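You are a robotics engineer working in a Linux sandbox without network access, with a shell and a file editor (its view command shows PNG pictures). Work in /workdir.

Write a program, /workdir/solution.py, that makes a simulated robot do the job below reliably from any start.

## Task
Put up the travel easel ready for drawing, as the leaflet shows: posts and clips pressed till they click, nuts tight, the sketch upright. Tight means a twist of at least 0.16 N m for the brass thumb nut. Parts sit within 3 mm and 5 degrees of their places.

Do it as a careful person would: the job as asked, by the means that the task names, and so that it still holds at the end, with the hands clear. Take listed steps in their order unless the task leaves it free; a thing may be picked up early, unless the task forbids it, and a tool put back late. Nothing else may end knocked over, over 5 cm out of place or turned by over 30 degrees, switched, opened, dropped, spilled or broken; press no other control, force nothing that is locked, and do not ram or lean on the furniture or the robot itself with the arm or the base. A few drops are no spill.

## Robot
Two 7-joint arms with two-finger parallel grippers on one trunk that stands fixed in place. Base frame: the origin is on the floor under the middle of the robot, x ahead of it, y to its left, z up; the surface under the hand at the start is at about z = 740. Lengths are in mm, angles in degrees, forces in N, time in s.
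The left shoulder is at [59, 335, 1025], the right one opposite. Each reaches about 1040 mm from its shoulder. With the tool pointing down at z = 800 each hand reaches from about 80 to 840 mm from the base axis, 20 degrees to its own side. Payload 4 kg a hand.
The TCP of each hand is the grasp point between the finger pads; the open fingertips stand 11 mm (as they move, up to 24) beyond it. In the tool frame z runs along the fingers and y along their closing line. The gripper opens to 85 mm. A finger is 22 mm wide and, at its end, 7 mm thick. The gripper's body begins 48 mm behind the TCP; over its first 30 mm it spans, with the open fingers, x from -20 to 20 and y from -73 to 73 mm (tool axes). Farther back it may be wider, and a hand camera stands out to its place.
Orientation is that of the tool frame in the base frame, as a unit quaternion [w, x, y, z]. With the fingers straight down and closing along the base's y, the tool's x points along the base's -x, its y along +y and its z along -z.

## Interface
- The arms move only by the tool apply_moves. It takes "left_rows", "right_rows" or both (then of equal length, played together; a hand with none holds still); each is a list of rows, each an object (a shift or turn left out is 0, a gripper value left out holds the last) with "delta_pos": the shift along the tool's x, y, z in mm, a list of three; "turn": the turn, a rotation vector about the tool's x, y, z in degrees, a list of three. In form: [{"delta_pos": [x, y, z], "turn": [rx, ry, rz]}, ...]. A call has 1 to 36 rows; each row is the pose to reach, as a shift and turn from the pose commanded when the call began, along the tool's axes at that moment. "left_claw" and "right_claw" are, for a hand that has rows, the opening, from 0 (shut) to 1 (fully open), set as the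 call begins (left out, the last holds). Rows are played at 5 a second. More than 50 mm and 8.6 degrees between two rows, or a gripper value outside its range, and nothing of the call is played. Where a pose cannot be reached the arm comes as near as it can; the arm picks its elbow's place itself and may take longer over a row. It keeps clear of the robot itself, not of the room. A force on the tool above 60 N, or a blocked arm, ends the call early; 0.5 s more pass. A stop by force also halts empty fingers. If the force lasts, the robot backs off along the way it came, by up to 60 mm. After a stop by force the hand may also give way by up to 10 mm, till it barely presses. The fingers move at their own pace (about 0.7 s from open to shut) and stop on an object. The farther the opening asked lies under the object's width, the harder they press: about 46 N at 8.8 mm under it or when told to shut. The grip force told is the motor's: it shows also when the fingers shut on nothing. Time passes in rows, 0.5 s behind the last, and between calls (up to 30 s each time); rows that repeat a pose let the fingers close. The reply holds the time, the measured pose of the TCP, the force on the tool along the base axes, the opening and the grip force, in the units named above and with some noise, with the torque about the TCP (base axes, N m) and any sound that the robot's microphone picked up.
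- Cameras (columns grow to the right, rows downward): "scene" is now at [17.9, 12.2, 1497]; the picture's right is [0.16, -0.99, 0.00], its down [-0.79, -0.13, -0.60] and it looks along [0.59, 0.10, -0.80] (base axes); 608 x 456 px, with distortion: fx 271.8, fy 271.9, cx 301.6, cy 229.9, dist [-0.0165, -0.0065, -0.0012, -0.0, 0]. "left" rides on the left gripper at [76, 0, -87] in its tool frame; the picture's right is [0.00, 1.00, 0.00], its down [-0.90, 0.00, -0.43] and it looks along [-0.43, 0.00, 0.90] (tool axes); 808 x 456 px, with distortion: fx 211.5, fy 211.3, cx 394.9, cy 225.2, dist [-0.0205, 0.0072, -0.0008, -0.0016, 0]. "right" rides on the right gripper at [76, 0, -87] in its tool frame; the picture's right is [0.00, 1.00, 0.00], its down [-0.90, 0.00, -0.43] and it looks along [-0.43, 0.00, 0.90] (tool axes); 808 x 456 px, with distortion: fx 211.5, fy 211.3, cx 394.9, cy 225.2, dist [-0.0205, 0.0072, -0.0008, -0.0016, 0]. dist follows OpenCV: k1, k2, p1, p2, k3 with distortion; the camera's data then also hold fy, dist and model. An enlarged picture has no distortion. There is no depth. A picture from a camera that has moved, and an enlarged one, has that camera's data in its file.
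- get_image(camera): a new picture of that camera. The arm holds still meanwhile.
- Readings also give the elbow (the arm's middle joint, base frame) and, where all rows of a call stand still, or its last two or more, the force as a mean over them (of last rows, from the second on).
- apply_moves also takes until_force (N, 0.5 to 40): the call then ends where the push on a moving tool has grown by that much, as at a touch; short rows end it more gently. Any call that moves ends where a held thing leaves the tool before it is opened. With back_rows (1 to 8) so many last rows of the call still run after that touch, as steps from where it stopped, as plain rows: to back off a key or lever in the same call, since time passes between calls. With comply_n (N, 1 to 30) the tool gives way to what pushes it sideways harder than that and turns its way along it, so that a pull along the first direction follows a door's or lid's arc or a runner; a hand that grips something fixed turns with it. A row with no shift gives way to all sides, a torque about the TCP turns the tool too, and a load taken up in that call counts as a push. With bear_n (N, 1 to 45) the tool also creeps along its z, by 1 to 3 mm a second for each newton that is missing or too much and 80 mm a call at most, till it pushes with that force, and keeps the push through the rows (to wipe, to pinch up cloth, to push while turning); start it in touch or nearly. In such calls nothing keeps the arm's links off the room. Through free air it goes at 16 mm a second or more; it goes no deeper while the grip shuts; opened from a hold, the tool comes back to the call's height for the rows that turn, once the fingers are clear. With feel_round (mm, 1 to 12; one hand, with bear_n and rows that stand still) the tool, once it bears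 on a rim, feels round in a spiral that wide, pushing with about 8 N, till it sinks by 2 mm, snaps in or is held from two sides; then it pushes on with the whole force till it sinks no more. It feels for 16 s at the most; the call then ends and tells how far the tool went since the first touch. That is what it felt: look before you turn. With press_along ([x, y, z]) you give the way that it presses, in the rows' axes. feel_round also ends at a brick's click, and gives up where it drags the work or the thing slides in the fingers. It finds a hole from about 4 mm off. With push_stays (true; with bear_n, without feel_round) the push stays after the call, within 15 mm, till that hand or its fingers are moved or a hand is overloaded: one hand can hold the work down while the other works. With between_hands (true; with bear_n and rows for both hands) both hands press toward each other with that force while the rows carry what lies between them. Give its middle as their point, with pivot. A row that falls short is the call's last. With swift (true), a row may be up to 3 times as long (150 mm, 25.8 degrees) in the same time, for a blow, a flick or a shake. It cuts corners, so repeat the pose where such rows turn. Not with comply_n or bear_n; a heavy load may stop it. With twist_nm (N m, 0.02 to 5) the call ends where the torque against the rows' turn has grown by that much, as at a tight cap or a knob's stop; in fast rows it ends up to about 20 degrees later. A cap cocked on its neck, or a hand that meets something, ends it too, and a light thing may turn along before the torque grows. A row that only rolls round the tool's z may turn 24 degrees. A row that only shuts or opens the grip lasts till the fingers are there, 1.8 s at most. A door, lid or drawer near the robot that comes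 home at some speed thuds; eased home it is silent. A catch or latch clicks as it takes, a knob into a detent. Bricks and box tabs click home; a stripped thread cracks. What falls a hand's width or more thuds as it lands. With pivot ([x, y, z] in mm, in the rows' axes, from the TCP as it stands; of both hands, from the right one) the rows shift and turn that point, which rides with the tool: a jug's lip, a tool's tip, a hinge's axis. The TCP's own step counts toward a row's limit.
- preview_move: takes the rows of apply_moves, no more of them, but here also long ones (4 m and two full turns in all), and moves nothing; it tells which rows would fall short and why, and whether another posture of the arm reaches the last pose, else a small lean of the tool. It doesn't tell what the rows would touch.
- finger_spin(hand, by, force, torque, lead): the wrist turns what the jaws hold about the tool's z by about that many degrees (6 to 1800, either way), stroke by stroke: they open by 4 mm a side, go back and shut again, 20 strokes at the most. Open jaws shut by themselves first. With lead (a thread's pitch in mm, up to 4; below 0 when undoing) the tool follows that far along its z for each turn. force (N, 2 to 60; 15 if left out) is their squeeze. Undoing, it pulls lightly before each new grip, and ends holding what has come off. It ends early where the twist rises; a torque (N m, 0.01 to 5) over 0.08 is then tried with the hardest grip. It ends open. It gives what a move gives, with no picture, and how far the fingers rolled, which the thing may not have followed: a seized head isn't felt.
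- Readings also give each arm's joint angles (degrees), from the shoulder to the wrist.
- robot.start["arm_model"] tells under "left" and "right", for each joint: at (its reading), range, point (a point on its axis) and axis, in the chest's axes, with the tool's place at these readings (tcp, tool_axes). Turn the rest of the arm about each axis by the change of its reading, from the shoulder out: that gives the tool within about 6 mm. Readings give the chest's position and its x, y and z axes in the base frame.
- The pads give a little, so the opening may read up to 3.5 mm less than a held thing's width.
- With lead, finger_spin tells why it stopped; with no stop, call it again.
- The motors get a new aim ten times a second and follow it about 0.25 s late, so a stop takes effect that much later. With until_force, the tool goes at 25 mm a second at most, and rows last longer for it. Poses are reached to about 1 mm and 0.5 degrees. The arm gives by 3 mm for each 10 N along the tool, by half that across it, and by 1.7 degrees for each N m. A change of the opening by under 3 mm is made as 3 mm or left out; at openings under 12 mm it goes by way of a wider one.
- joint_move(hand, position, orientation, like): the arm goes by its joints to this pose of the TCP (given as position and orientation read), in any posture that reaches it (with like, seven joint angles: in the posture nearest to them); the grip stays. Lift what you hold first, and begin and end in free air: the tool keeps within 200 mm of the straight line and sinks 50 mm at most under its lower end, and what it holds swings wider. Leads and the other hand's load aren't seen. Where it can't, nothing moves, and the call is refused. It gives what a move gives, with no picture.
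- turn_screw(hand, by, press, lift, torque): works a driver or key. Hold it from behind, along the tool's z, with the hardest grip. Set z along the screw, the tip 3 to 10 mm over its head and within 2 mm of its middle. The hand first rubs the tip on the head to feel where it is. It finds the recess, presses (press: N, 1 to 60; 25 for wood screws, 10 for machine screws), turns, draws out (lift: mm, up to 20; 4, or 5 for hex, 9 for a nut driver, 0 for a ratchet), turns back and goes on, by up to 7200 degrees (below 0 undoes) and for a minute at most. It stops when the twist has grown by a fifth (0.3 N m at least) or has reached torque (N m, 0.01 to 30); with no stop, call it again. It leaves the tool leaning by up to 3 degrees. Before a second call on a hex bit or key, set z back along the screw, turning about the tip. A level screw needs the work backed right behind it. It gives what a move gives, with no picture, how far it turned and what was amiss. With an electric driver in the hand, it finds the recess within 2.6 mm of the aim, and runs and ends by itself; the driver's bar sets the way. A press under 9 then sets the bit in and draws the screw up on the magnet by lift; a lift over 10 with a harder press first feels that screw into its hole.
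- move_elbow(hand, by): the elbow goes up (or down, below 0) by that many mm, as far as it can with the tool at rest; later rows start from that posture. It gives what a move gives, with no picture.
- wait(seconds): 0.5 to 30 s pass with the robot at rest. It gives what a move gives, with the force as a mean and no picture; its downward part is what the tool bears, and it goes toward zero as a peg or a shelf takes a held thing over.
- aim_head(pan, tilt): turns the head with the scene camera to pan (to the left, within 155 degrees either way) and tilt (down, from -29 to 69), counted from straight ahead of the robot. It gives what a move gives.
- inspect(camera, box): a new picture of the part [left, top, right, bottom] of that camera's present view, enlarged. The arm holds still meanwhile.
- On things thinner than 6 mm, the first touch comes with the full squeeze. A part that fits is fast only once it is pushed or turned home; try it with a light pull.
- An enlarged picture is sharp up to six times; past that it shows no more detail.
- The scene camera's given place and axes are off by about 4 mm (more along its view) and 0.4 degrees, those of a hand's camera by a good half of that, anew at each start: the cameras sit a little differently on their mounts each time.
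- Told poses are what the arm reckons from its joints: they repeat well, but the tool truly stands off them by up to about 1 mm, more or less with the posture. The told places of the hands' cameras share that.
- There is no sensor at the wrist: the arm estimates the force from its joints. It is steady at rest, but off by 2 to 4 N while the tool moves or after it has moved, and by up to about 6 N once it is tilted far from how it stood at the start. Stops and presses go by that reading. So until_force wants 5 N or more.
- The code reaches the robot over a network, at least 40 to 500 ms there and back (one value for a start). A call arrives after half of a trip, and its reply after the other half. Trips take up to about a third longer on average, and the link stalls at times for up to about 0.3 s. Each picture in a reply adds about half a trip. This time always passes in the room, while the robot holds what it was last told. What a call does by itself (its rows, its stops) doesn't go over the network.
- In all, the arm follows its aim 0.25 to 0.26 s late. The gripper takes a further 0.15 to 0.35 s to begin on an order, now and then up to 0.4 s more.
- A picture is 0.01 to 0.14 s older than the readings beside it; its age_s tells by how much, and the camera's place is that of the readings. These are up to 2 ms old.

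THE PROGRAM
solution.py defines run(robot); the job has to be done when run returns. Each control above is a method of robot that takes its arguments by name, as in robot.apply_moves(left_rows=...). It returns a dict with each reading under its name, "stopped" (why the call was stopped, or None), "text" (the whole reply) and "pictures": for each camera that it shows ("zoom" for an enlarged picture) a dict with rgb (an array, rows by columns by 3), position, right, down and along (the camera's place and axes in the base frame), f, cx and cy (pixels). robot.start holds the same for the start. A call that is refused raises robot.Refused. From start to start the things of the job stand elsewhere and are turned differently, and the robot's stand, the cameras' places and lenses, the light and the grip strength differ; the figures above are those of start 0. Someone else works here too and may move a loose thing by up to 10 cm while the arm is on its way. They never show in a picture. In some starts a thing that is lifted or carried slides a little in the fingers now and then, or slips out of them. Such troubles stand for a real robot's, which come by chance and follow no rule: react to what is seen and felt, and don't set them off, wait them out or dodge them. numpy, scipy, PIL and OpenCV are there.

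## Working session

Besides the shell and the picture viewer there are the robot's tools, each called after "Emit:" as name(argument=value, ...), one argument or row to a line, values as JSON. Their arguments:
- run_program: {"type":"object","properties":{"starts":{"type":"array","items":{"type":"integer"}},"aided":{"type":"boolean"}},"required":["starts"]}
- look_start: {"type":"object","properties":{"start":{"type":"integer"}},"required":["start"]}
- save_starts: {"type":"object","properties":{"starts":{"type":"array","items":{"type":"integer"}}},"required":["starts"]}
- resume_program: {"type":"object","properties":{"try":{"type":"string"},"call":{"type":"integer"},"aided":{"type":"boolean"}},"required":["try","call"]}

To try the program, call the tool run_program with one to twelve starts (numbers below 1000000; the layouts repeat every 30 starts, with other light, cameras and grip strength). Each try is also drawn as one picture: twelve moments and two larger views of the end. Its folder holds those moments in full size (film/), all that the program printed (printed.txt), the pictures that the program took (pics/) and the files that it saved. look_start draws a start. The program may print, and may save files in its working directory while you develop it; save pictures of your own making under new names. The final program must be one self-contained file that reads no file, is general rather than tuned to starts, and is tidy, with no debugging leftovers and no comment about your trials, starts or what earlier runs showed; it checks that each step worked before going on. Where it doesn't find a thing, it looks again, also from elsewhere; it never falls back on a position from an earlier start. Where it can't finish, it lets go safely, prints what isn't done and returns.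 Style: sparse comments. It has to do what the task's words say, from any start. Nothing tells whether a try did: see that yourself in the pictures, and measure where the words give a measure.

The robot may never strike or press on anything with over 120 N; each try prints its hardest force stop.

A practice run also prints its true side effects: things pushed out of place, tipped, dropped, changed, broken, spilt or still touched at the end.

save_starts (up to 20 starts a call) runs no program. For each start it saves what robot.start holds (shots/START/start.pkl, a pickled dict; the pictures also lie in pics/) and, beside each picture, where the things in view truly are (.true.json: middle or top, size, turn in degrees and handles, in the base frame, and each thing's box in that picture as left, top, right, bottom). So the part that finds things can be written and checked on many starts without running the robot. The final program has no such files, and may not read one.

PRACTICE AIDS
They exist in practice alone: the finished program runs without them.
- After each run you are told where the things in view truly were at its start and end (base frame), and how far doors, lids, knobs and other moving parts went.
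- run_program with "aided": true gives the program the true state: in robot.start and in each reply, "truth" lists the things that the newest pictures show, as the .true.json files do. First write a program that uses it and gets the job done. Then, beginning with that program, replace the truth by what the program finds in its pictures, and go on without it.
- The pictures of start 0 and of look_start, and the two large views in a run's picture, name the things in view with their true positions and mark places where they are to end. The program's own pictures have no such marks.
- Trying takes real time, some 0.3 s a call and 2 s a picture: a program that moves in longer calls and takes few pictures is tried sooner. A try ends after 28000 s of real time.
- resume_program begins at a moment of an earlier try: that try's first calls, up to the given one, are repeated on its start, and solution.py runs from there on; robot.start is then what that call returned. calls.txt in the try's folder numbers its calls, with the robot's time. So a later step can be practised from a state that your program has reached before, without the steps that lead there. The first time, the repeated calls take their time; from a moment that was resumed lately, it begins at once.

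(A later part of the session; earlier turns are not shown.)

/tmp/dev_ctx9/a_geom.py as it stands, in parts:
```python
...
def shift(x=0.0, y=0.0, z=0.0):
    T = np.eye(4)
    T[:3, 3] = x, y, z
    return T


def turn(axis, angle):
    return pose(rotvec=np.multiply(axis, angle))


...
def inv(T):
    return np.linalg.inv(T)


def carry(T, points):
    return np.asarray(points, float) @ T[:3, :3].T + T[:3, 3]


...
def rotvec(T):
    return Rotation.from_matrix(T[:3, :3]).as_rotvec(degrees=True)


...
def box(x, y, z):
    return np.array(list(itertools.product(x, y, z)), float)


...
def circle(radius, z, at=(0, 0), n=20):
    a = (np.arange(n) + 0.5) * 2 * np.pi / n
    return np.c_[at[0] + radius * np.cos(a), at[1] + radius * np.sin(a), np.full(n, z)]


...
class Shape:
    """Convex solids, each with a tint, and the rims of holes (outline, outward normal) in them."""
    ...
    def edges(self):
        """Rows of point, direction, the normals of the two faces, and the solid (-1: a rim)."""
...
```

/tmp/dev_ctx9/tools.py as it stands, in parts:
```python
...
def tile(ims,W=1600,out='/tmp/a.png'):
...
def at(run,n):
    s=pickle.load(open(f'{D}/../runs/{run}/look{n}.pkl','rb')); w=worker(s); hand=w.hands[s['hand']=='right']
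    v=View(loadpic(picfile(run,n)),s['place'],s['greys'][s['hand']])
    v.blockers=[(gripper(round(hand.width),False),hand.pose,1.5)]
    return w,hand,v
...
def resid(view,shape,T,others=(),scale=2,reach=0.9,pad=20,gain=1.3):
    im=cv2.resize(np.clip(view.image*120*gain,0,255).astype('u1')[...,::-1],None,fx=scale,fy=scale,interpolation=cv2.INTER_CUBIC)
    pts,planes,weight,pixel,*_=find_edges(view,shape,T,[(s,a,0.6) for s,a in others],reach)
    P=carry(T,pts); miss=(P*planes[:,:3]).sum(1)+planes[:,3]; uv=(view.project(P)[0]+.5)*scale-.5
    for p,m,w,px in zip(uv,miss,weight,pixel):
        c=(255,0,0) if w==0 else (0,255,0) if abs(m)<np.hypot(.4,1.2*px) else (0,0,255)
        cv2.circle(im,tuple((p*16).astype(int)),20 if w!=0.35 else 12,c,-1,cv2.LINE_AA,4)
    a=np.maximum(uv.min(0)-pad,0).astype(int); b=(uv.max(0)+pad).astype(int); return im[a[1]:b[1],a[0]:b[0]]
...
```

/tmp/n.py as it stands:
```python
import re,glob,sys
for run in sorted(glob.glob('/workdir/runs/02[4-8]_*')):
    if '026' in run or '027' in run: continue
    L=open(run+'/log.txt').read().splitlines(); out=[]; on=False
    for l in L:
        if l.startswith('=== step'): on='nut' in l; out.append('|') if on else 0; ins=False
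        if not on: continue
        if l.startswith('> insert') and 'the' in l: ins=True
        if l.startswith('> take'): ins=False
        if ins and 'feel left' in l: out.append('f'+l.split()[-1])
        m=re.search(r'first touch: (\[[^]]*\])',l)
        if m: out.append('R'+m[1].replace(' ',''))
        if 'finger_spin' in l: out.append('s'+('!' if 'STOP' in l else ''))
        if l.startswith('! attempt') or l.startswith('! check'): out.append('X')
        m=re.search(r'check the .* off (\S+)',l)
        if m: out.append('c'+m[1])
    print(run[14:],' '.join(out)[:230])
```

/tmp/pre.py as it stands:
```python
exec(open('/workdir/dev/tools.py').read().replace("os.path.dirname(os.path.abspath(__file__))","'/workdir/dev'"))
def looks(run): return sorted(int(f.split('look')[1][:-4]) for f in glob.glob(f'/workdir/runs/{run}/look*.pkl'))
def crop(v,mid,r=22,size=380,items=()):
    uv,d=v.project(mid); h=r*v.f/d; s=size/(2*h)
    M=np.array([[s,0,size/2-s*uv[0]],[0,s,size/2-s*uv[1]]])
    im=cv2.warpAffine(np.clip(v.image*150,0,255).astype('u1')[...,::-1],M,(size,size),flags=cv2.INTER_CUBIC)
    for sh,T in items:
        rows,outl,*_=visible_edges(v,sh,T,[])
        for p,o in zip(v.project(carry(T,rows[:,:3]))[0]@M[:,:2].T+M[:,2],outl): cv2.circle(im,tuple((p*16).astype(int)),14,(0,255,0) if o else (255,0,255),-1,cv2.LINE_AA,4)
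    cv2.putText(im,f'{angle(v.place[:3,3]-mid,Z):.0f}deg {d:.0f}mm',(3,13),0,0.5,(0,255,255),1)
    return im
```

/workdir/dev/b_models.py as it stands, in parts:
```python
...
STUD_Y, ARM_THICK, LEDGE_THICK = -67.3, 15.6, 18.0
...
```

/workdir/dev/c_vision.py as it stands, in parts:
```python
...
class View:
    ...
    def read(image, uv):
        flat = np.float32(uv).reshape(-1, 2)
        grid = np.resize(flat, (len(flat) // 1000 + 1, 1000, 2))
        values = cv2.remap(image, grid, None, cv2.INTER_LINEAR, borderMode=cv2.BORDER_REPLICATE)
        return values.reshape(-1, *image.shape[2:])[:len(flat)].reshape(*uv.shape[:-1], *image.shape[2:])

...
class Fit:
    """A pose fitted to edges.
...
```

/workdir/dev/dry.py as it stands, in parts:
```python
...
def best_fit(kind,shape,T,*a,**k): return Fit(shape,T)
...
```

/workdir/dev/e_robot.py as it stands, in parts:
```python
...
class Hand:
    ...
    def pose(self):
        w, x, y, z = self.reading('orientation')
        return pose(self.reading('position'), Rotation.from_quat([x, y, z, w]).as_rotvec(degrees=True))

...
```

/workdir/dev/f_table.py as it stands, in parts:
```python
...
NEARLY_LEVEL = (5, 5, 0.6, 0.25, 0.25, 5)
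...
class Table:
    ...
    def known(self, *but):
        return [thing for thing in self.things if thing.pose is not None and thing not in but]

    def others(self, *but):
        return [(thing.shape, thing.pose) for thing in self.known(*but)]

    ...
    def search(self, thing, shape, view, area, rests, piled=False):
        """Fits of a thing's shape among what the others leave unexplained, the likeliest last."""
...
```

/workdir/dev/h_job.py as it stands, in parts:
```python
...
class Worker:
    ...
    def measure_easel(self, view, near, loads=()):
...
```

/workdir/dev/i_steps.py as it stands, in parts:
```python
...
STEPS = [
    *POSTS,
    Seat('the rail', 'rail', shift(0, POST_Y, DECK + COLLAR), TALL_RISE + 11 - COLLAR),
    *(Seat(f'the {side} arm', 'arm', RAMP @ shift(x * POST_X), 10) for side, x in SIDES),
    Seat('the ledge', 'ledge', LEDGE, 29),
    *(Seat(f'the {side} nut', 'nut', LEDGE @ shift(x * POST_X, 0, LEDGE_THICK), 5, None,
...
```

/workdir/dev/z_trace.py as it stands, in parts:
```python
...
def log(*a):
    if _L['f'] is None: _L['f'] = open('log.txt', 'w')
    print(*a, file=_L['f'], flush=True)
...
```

```bash
cd /workdir/runs; python3 - <<'EOF'
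import re,glob
for name in ('ledge','left arm','right arm','rail'):
  print(name)
  o=[]
  for run in sorted(glob.glob('02[3458]_*')):
    L=open(run+'/log.txt').read().splitlines(); out=[]; on=False
    for l in L:
        if l.startswith('=== step'): on=name in l; ins=False
        if not on: continue
        if l.startswith('> insert') and 'the' in l: ins=True
        if l.startswith('> take'): ins=False
        if ins and 'feel left' in l: out.append(l.split()[-1])
        m=re.search(r'first touch: (\[[^]]*\])',l)
        if m: out.append('R'+m[1].replace(' ',''))
    o.append(run[9:]+':'+'/'.join(out))
  print('  '.join(o))
EOF
python3 /tmp/n.py
```

```text
ledge
10:3.8  3:2.6  4:2.8  5:3.0  55:2.5  6:2.4  7:3.1  8:3.0  12:2.3  13:2.2  14:2.0  16:2.5  17:2.4  20:2.0  21:2.2  48:2.6  22:1.9  23:2.8  26:2.4  28:2.3  29:2.3  37:2.8  57:2.5  85:  115:2.6  120:2.1  121:2.2  122:2.4  123:13.3/R[5.1,1.6,-10.4]  124:2.7  125:2.3  126:2.0
left arm
10:2.3  3:2.2  4:2.3  5:2.4  55:2.4  6:2.3  7:4.7  8:2.5  12:1.8  13:2.6  14:2.4  16:2.0  17:2.1  20:2.5  21:2.0  48:2.5  22:2.1  23:2.3  26:2.2  28:2.5  29:1.8  37:2.2  57:2.3  85:2.8  115:2.5  120:1.7  121:2.0  122:2.4  123:1.5  124:2.5  125:2.1  126:2.4
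right arm
10:2.4  3:1.9  4:2.0  5:2.4  55:2.0  6:2.4  7:2.7  8:2.3  12:1.7  13:1.9  14:6.2/R[11.3,0.4,-0.5]  16:1.8  17:1.9  20:1.9  21:2.1  48:2.1  22:1.6  23:1.8  26:2.0  28:2.0  29:2.4  37:2.0  57:2.2  85:1.8  115:1.5  120:2.0  121:1.8  122:1.7  123:2.1  124:2.0  125:1.9  126:2.2
rail
10:2.1  3:1.8  4:1.8  5:2.1  55:1.9  6:2.1  7:2.6  8:3.6  12:1.7  13:2.0  14:1.6  16:2.0  17:2.0  20:1.4  21:2.3  48:1.8  22:1.7  23:69.1/R[-1.4,4.1,-67.4]  26:2.2  28:2.0  29:2.0  37:2.2  57:2.0  85:1.9  115:1.8  120:2.3  121:2.0  122:2.1  123:1.9  124:2.3  125:2.2  126:1.9
024_start12 | f2.2 s s s! c1.1 | f2.4 s s s! c0.7
024_start13 | f3.1 s s s! c1.0 | f2.2 s s s! c0.7
024_start14 | f2.6 s s s! c1.0 | f2.8 s s s! c0.9
024_start16 | f2.4 s s s! c1.2 | f2.5 s s s! c0.6
024_start17 | f6.1 R[7.7,2.2,-3.7] s s s! c1.1 | f2.5 s s s! c1.0
024_start20 | f2.3 s s s! c1.1 | f2.4 s s s! c0.8
024_start21 | f2.7 s s s! c1.1 | f3.1 s s s! c0.6
024_start48 | f6.3 R[8.4,-2.2,-3.6] s s s! c1.0 | cinf f5.9 R[5.3,-1.2,-7.7] s s s s! c2.9 f0.1 s s s s c3.4 c3.3 f0.3 s s s s c3.7 c2.0 f1.0 s s s s c3.5 c4.0 f0.4 s s s s c3.2 c3.8 f-0.0 s s s s c3.6 c2.1 f0.0 s s s s c3.2 c3.3 f-0.7 s s s 
025_start22 | f2.0 s s s! c0.9 | f2.5 s s s! c0.5
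025_start23 | f2.5 s s s! c1.1 | f2.7 s s s! c1.0
025_start26 | f2.8 s s s! c0.4 | f2.1 s s s! c0.8
025_start28 | f5.7 R[10.5,-2.1,-0.5] s s s! c1.3 | f2.2 s s s! c0.9
025_start29 | f2.2 s s s! c1.1 | f2.5 s s s! c1.2
025_start37 | f2.9 s s s! c1.1 | f2.4 s s s! c1.0
025_start57 | f6.2 R[2.4,3.1,-1.2] s s s! c1.1 | f3.0 s s s! c0.8
025_start85 
028_start115 | f7.7 R[7.9,-6.1,-3.7] s s s! X X c3.3 f-0.7 s! c3.1 X c3.4 f0.3 s! c3.3 X c6.3 f0.7 s! c5.1 X c3.3 f-0.1 s! c2.5 | f8.3 R[6.3,-8.3,-6.4] s s s! c6.8 f0.2 s! c6.6 X c6.3 f0.5 s! c5.5 X c6.1 f0.2 s! c5.9 X c6.2 f0.1 s! c5.6 X X X 
028_start120 | f6.3 R[9.8,-7.8,-3.2] s s s! X X X X X X X X X X X X X X X X
028_start121 | f6.0 R[4.2,-1.7,-1.7] s s s! c1.4 | f10.7 R[5.5,-1.4,-5.5] s s! c1.0 f0.3 s! c1.0
028_start122 | f6.9 R[10.6,-3.9,-3.1] s s s! c1.3 | f2.3 s s s! c0.7
028_start123 | f1.7 s s s! c1.2 | f9.1 R[6.4,-0.2,-4.7] s s s! c0.5 f0.0 s! c0.4
028_start124 | f6.7 R[11.7,-3.0,-3.0] s s s! c1.4 | f10.7 R[6.9,4.5,-2.7] f10.7 R[8.3,-6.8,-5.3] s s s! X X c0.5 f-0.4 s! c1.0
028_start125 | f2.5 s s s! c1.4 | f8.2 R[8.9,-0.1,-4.1] s s! c0.8 f-0.0 s s! c2.4
028_start126 | f6.7 R[9.1,-6.8,-3.7] s s s! c1.1 | f2.6 s s s! c0.6
```

```bash
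cd /workdir/dev; cat > /tmp/led.py <<'EOF'
exec(open('/tmp/pre.py').read())
import re
def step_calls(run,name):
    L=open(f'/workdir/runs/{run}/log.txt').read().splitlines()
    st=[(l,int(re.search(r'call (\d+)',l)[1])) for l in L if l.startswith('=== step')]
    for k,(l,n) in enumerate(st):
        if name in l: return n,(st[k+1][1] if k+1<len(st) else 9999)
body=Shape([(box((-140, 140), (-22, 20), (0, LEDGE_THICK)), 'wood'),(box((-98, 98), (-22, -17), (LEDGE_THICK, 25)), 'wood')])
R=[]
for run in sorted(os.path.basename(r) for r in glob.glob('/workdir/runs/02[58]_*')):
    a,b=step_calls(run,'ledge'); n=[k for k in looks(run) if k>a][0]
    w,hand,v=at(run,n); th=[t for t in w.table.known() if t.kind=='ledge'][0]
    f=best_fit('ledge',body,th.pose,v,w.table.others(th),NEARLY_LEVEL,(10,10,0,0,0,4)); T=f.pose
    out=[]
    for x in (-115,115):
        c=circle(3.8,18,(x,0),n=24)
        hole=Shape([(box((x-30,x+24) if x>0 else (x-24,x+30),(-22,20),(0,18)),'wood')],[(c,Z)],step=0.5)
        hole.edges=hole.edges[hole.edges[:,12]<0]
        g=Fit(hole,T,v,(),(2,2,0.01,0.01,0.01,0.01),T@shift(x,0,18),reach=2)
        out+=[*g.change[:2],g.support]
    print(run,n,round(f.support,2),np.array(out), np.round((inv(T)@v.place)[:3,3]))
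EOF
python3 /tmp/led.py
```

```text
025_start22 245 0.96 [ 1.24 -0.01  1.    0.38 -0.04  1.  ] [229.   1. 127.]
025_start23 200 0.98 [-0.52  0.03  1.    0.    0.    0.  ] [ 48.  -3. 157.]
025_start26 254 0.98 [-0.34 -0.28  1.    0.16  0.02  1.  ] [111.  -4. 181.]
025_start28 171 1.0 [-0.02  0.06  1.   -0.34  0.02  1.  ] [-160.   -0.  159.]
025_start29 201 0.94 [ 0.09  0.31  1.    0.18 -0.06  1.  ] [108.   3. 182.]
025_start37 219 0.99 [-0.53 -0.13  1.    0.07 -0.07  1.  ] [155.   3. 155.]
025_start57 177 0.99 [-0.44  0.48  0.86  0.29 -0.04  1.  ] [ 77.   1. 180.]
025_start85 246 0.91 [0. 0. 0. 0. 0. 0.] [  15.  -45. -317.]
028_start115 200 0.98 [-0.06 -0.04  1.    0.    0.    0.  ] [ 48.   1. 158.]
028_start120 181 0.99 [-1.53 -0.07  1.    0.22 -0.04  1.  ] [194.   1. 159.]
028_start121 180 0.99 [-0.3  -0.26  1.    0.03 -0.06  1.  ] [110.  -2. 181.]
028_start122 223 0.98 [-0.18 -0.22  0.91  0.14 -0.01  1.  ] [188.  -1. 158.]
028_start123 176 0.94 [ 0.25  0.29  1.    0.14 -0.08  1.  ] [111.   0. 184.]
028_start124 207 0.98 [ 0.23  0.18  1.   -0.1  -0.03  1.  ] [155.  -2. 159.]
028_start125 265 0.98 [-0.23  0.03  1.   -0.12 -0.03  1.  ] [154.  -2. 162.]
028_start126 191 0.98 [ 0.23 -0.15  1.    0.1   0.04  1.  ] [109.   1. 182.]
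```

```bash
cd /workdir/runs/028_start123; ls v0*.jpg | sed -n 20,60p | tr '\n' ' '; python3 - <<'EOF'
exec(open('/tmp/pre.py').read())
fs=[glob.glob(f'/workdir/runs/028_start123/v{n:04d}*')[0] for n in (190,212,230,240,247,264)]
tile([cv2.resize(cv2.imread(f),None,fx=0.95,fy=0.95) for f in fs],W=1560)
EOF
```

```text
v0126_pre.jpg v0133_easel.jpg v0138_easel.jpg v0144_pre.jpg v0151_easel.jpg v0156_easel.jpg v0159_pre.jpg v0166_easel.jpg v0171_easel.jpg v0176_pre.jpg v0183_easel.jpg v0190_easel.jpg v0195_pre.jpg v0202_easel.jpg v0204_easel.jpg v0212_easel.jpg v0221_pre.jpg v0228_easel.jpg v0230_easel.jpg v0240_easel.jpg v0247_easel.jpg v0251_pre.jpg v0258_easel.jpg v0264_easel.jpg v0270_pre.jpg v0277_easel.jpg v0283_easel.jpg v0288_pre.jpg v0306_pre.jpg v0307_pre.jpg v0310_pre.jpg v0317_pre.jpg v0327_pre.jpg v0334_easel.jpg v0337_easel.jpg v0340_easel.jpg v0366_easel.jpg v0370_pre.jpg v0378_pre.jpg v0386_pre.jpg v0394_easel.jpg 
```

View /tmp/a.png

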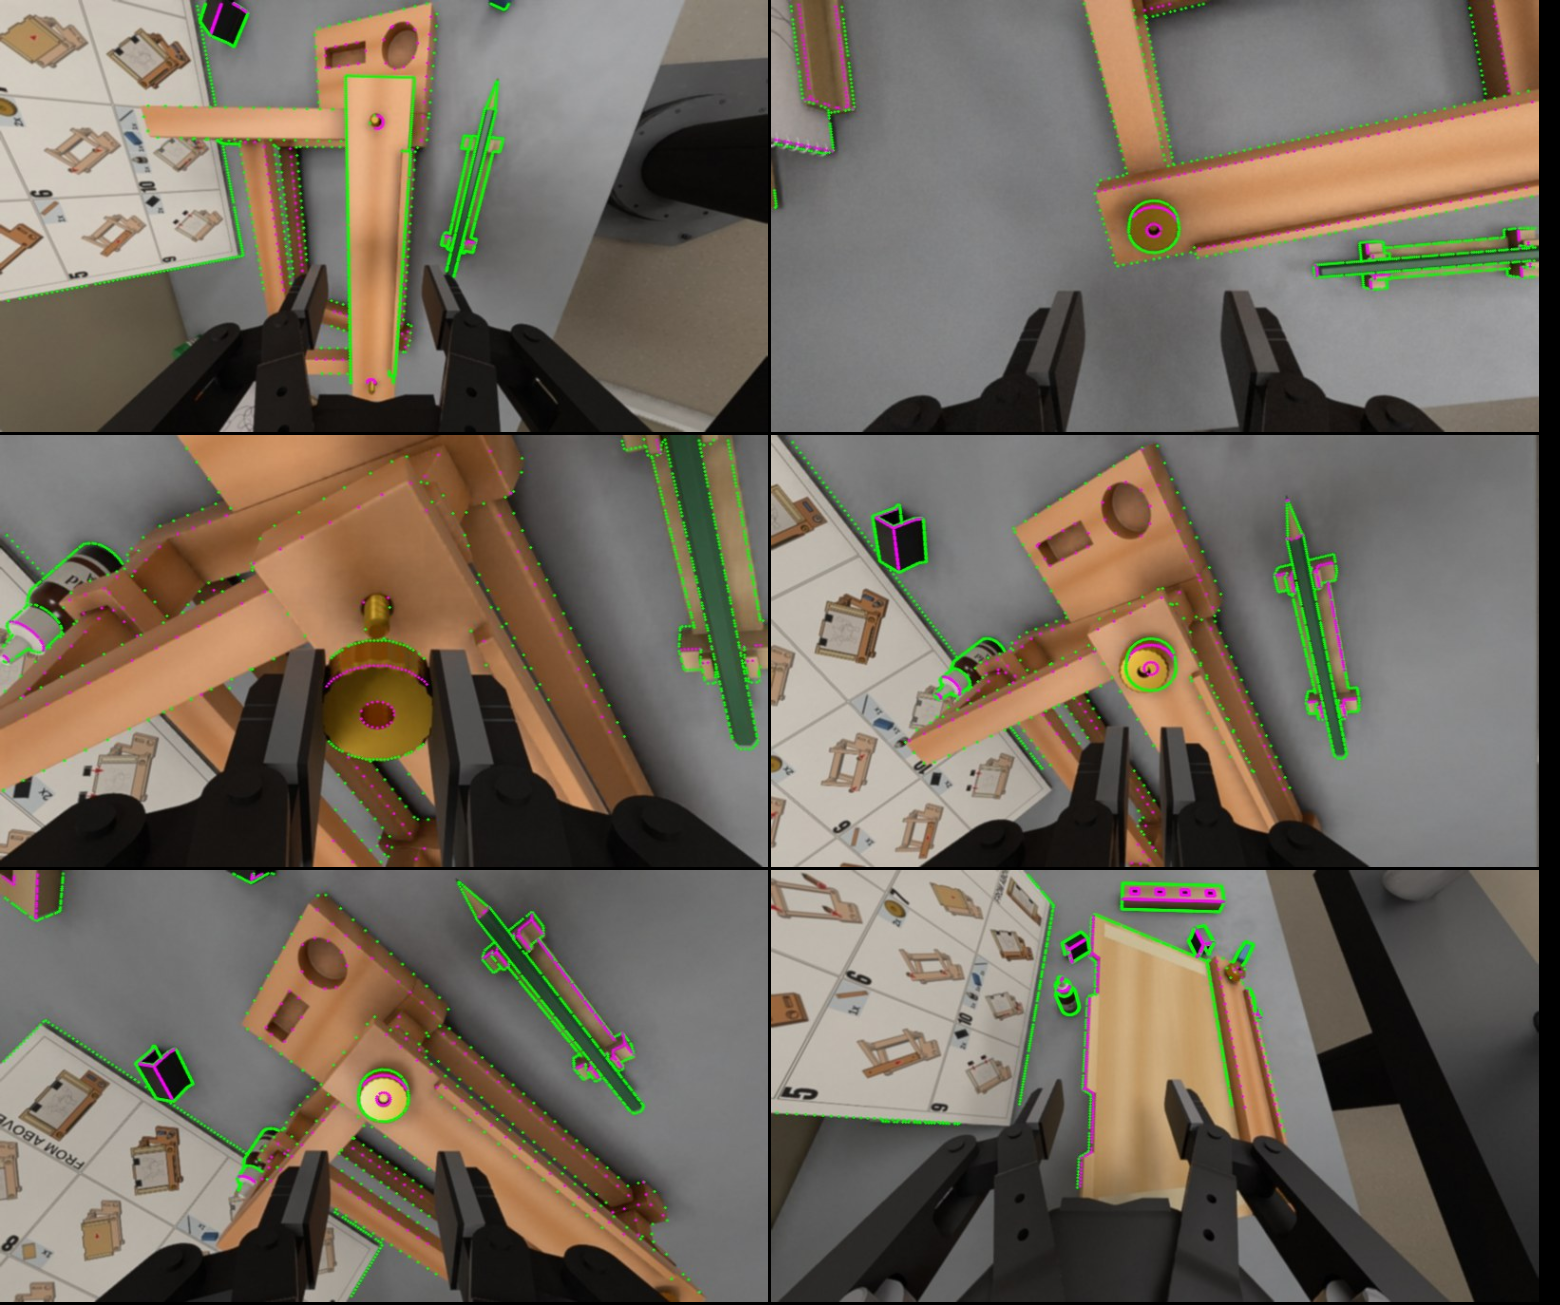

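```bash
cd /workdir/dev; cat > /tmp/b.py <<'EOF'
exec(open('/tmp/pre.py').read())
run='028_start123'; ims=[]
for n,kind in ((264,'board'),(283,'pad')):
    w,hand,v=at(run,n); seat=[s for s in STEPS if s.kind==kind][0]; th=[t for t in w.table.things if t.kind==kind][0]
    w.measure_easel(v,carry(w.easel.pose@seat.place,th.shape.middle))
    home=w.easel.pose@seat.place; axes=home@shift(*th.shape.middle); others=w.table.others(th)
    for name,S in (('flat',np.eye(4)),('L up',shift(-2,0,4)@turn(Y,2)),('R up',shift(2,0,4)@turn(Y,-2))):
        T=home@S
        f=Fit(th.shape,T,v,others,(2,2,2,1.5,1.5,1.5),T@shift(*th.shape.middle))
        D=inv(axes)@f.pose@shift(*th.shape.middle)
        print(kind,name,round(f.support,2),round(f.evidence),D[:3,3],rotvec(D))
        if kind=='board': ims.append(resid(v,th.shape,f.pose,others,scale=2))
    print((inv(home)@v.place)[:3,3])
tile(ims)
EOF
python3 /tmp/b.py; ls ../runs/028_start123/film | head -20
```

```text
board flat 0.75 264 [ 0.92 -1.07  0.8 ] [0.19 0.25 0.27]
board L up 0.73 238 [-1.31  0.02  4.67] [-0.08  1.2  -0.08]
board R up 0.44 67 [ 1.48 -0.23  3.7 ] [ 0.17 -1.45  0.64]
[-74.69 207.4  165.09]
00_0s.png
01_65s.png
02_95s.png
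03_139s.png
04_197s.png
05_276s.png
06_352s.png
07_525s.png
08_907s.png
09_1178s.png
10_1306s.png
11_1523s.pngTraceback (most recent call last):
  File "/tmp/b.py", line 4, in <module>
    w,hand,v=at(run,n); seat=[s for s in STEPS if s.kind==kind][0]; th=[t for t in w.table.things if t.kind==kind][0]
             ~~^^^^^^^
  File "<string>", line 45, in at
FileNotFoundError: [Errno 2] No such file or directory: '[[ 1.   -0.01 -0.03  1.48]\n [ 0.01  1.   -0.   -0.23]\n [ 0.03  0.    1.    3.7 ]\n [ 0.    0.    0.    1.  ]]/../runs/028_start123/look283.pkl'
```

View /tmp/a.png

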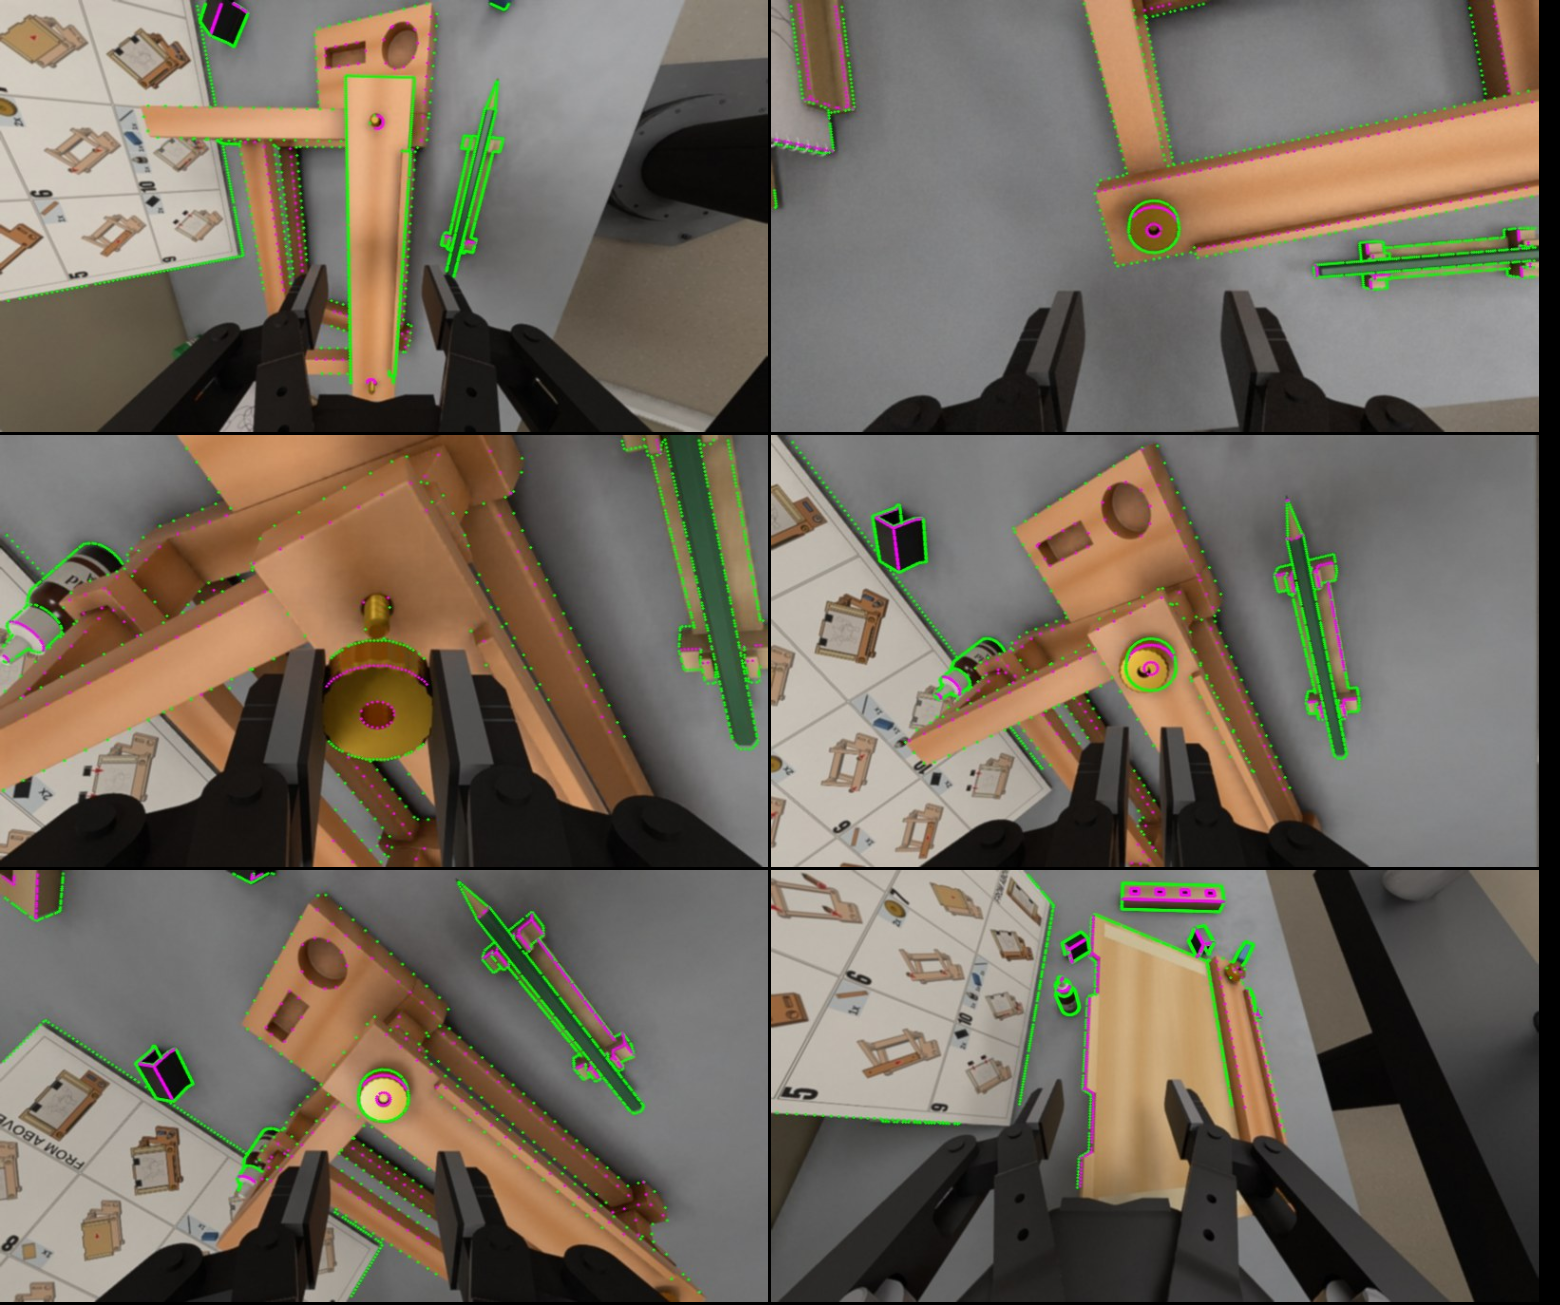

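```bash
cd /workdir/dev; sed -i 's/D=inv/Q=inv/; s/D\[:3,3\],rotvec(D)/Q[:3,3],rotvec(Q)/' /tmp/b.py; python3 /tmp/b.py
```

```text
board flat 0.75 264 [ 0.92 -1.07  0.8 ] [0.19 0.25 0.27]
board L up 0.73 238 [-1.31  0.02  4.67] [-0.08  1.2  -0.08]
board R up 0.44 67 [ 1.48 -0.23  3.7 ] [ 0.17 -1.45  0.64]
[-74.69 207.4  165.09]
pad flat 0.98 734 [0.58 0.65 1.53] [ 0.65 -0.15  0.03]
pad L up 0.24 64 [-1.76 -0.02  3.29] [0.88 1.53 0.44]
pad R up 0.55 251 [ 3.08 -2.02  2.28] [ 0.36 -1.54  0.32]
[ 27.19 208.32 191.24]
```

View /tmp/a.png

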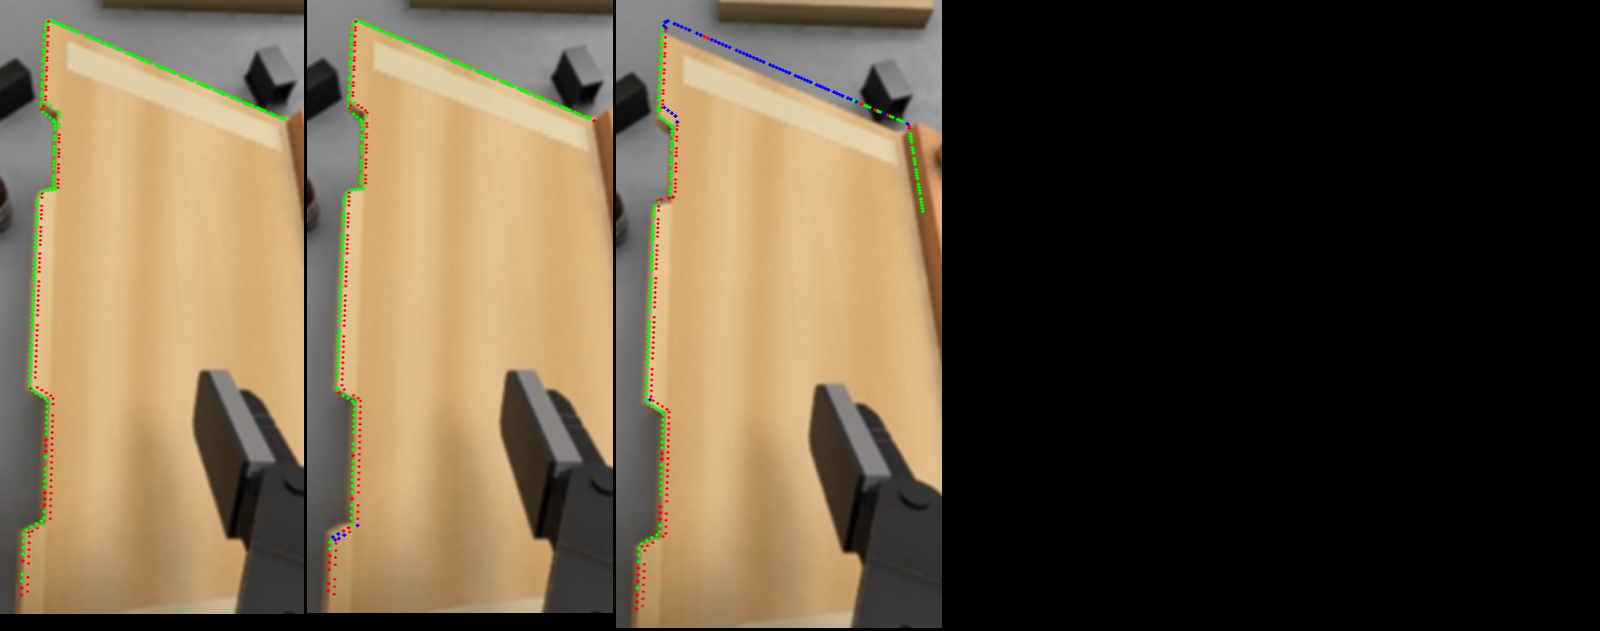

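```bash
cd /workdir/runs/028_start123; ls | grep -v "^v0\|^look\|^state"; ls v04[5-9]* v05*; python3 - <<'EOF'
exec(open('/tmp/pre.py').read())
fs=sorted(glob.glob('/workdir/runs/028_start123/v04[2-9]*easel*')+glob.glob('/workdir/runs/028_start123/v05*easel*'))
print([f[-22:] for f in fs])
tile([cv2.resize(cv2.imread(f),None,fx=0.95,fy=0.95) for f in fs[:1]+fs[4:9]],W=1560)
EOF
```

```text
calls.txt
film
film.png
log.txt
pics
printed.txt
solution.py
v0450_easel.jpg
v0455_easel.jpg
v0458_pre.jpg
v0465_fail_measure_easel.jpg
v0468_pre.jpg
v0485_pre.jpg
v0498_pre.jpg
v0505_fail_measure_easel.jpg
v0508_pre.jpg
v0525_pre.jpg
v0538_pre.jpg
v0545_easel.jpg
v0547_easel.jpg
v0551_easel.jpg
['art123/v0423_easel.jpg', 'art123/v0433_easel.jpg', 'art123/v0438_easel.jpg', 'art123/v0450_easel.jpg', 'art123/v0455_easel.jpg', 'fail_measure_easel.jpg', 'fail_measure_easel.jpg', 'art123/v0545_easel.jpg', 'art123/v0547_easel.jpg', 'art123/v0551_easel.jpg']
```

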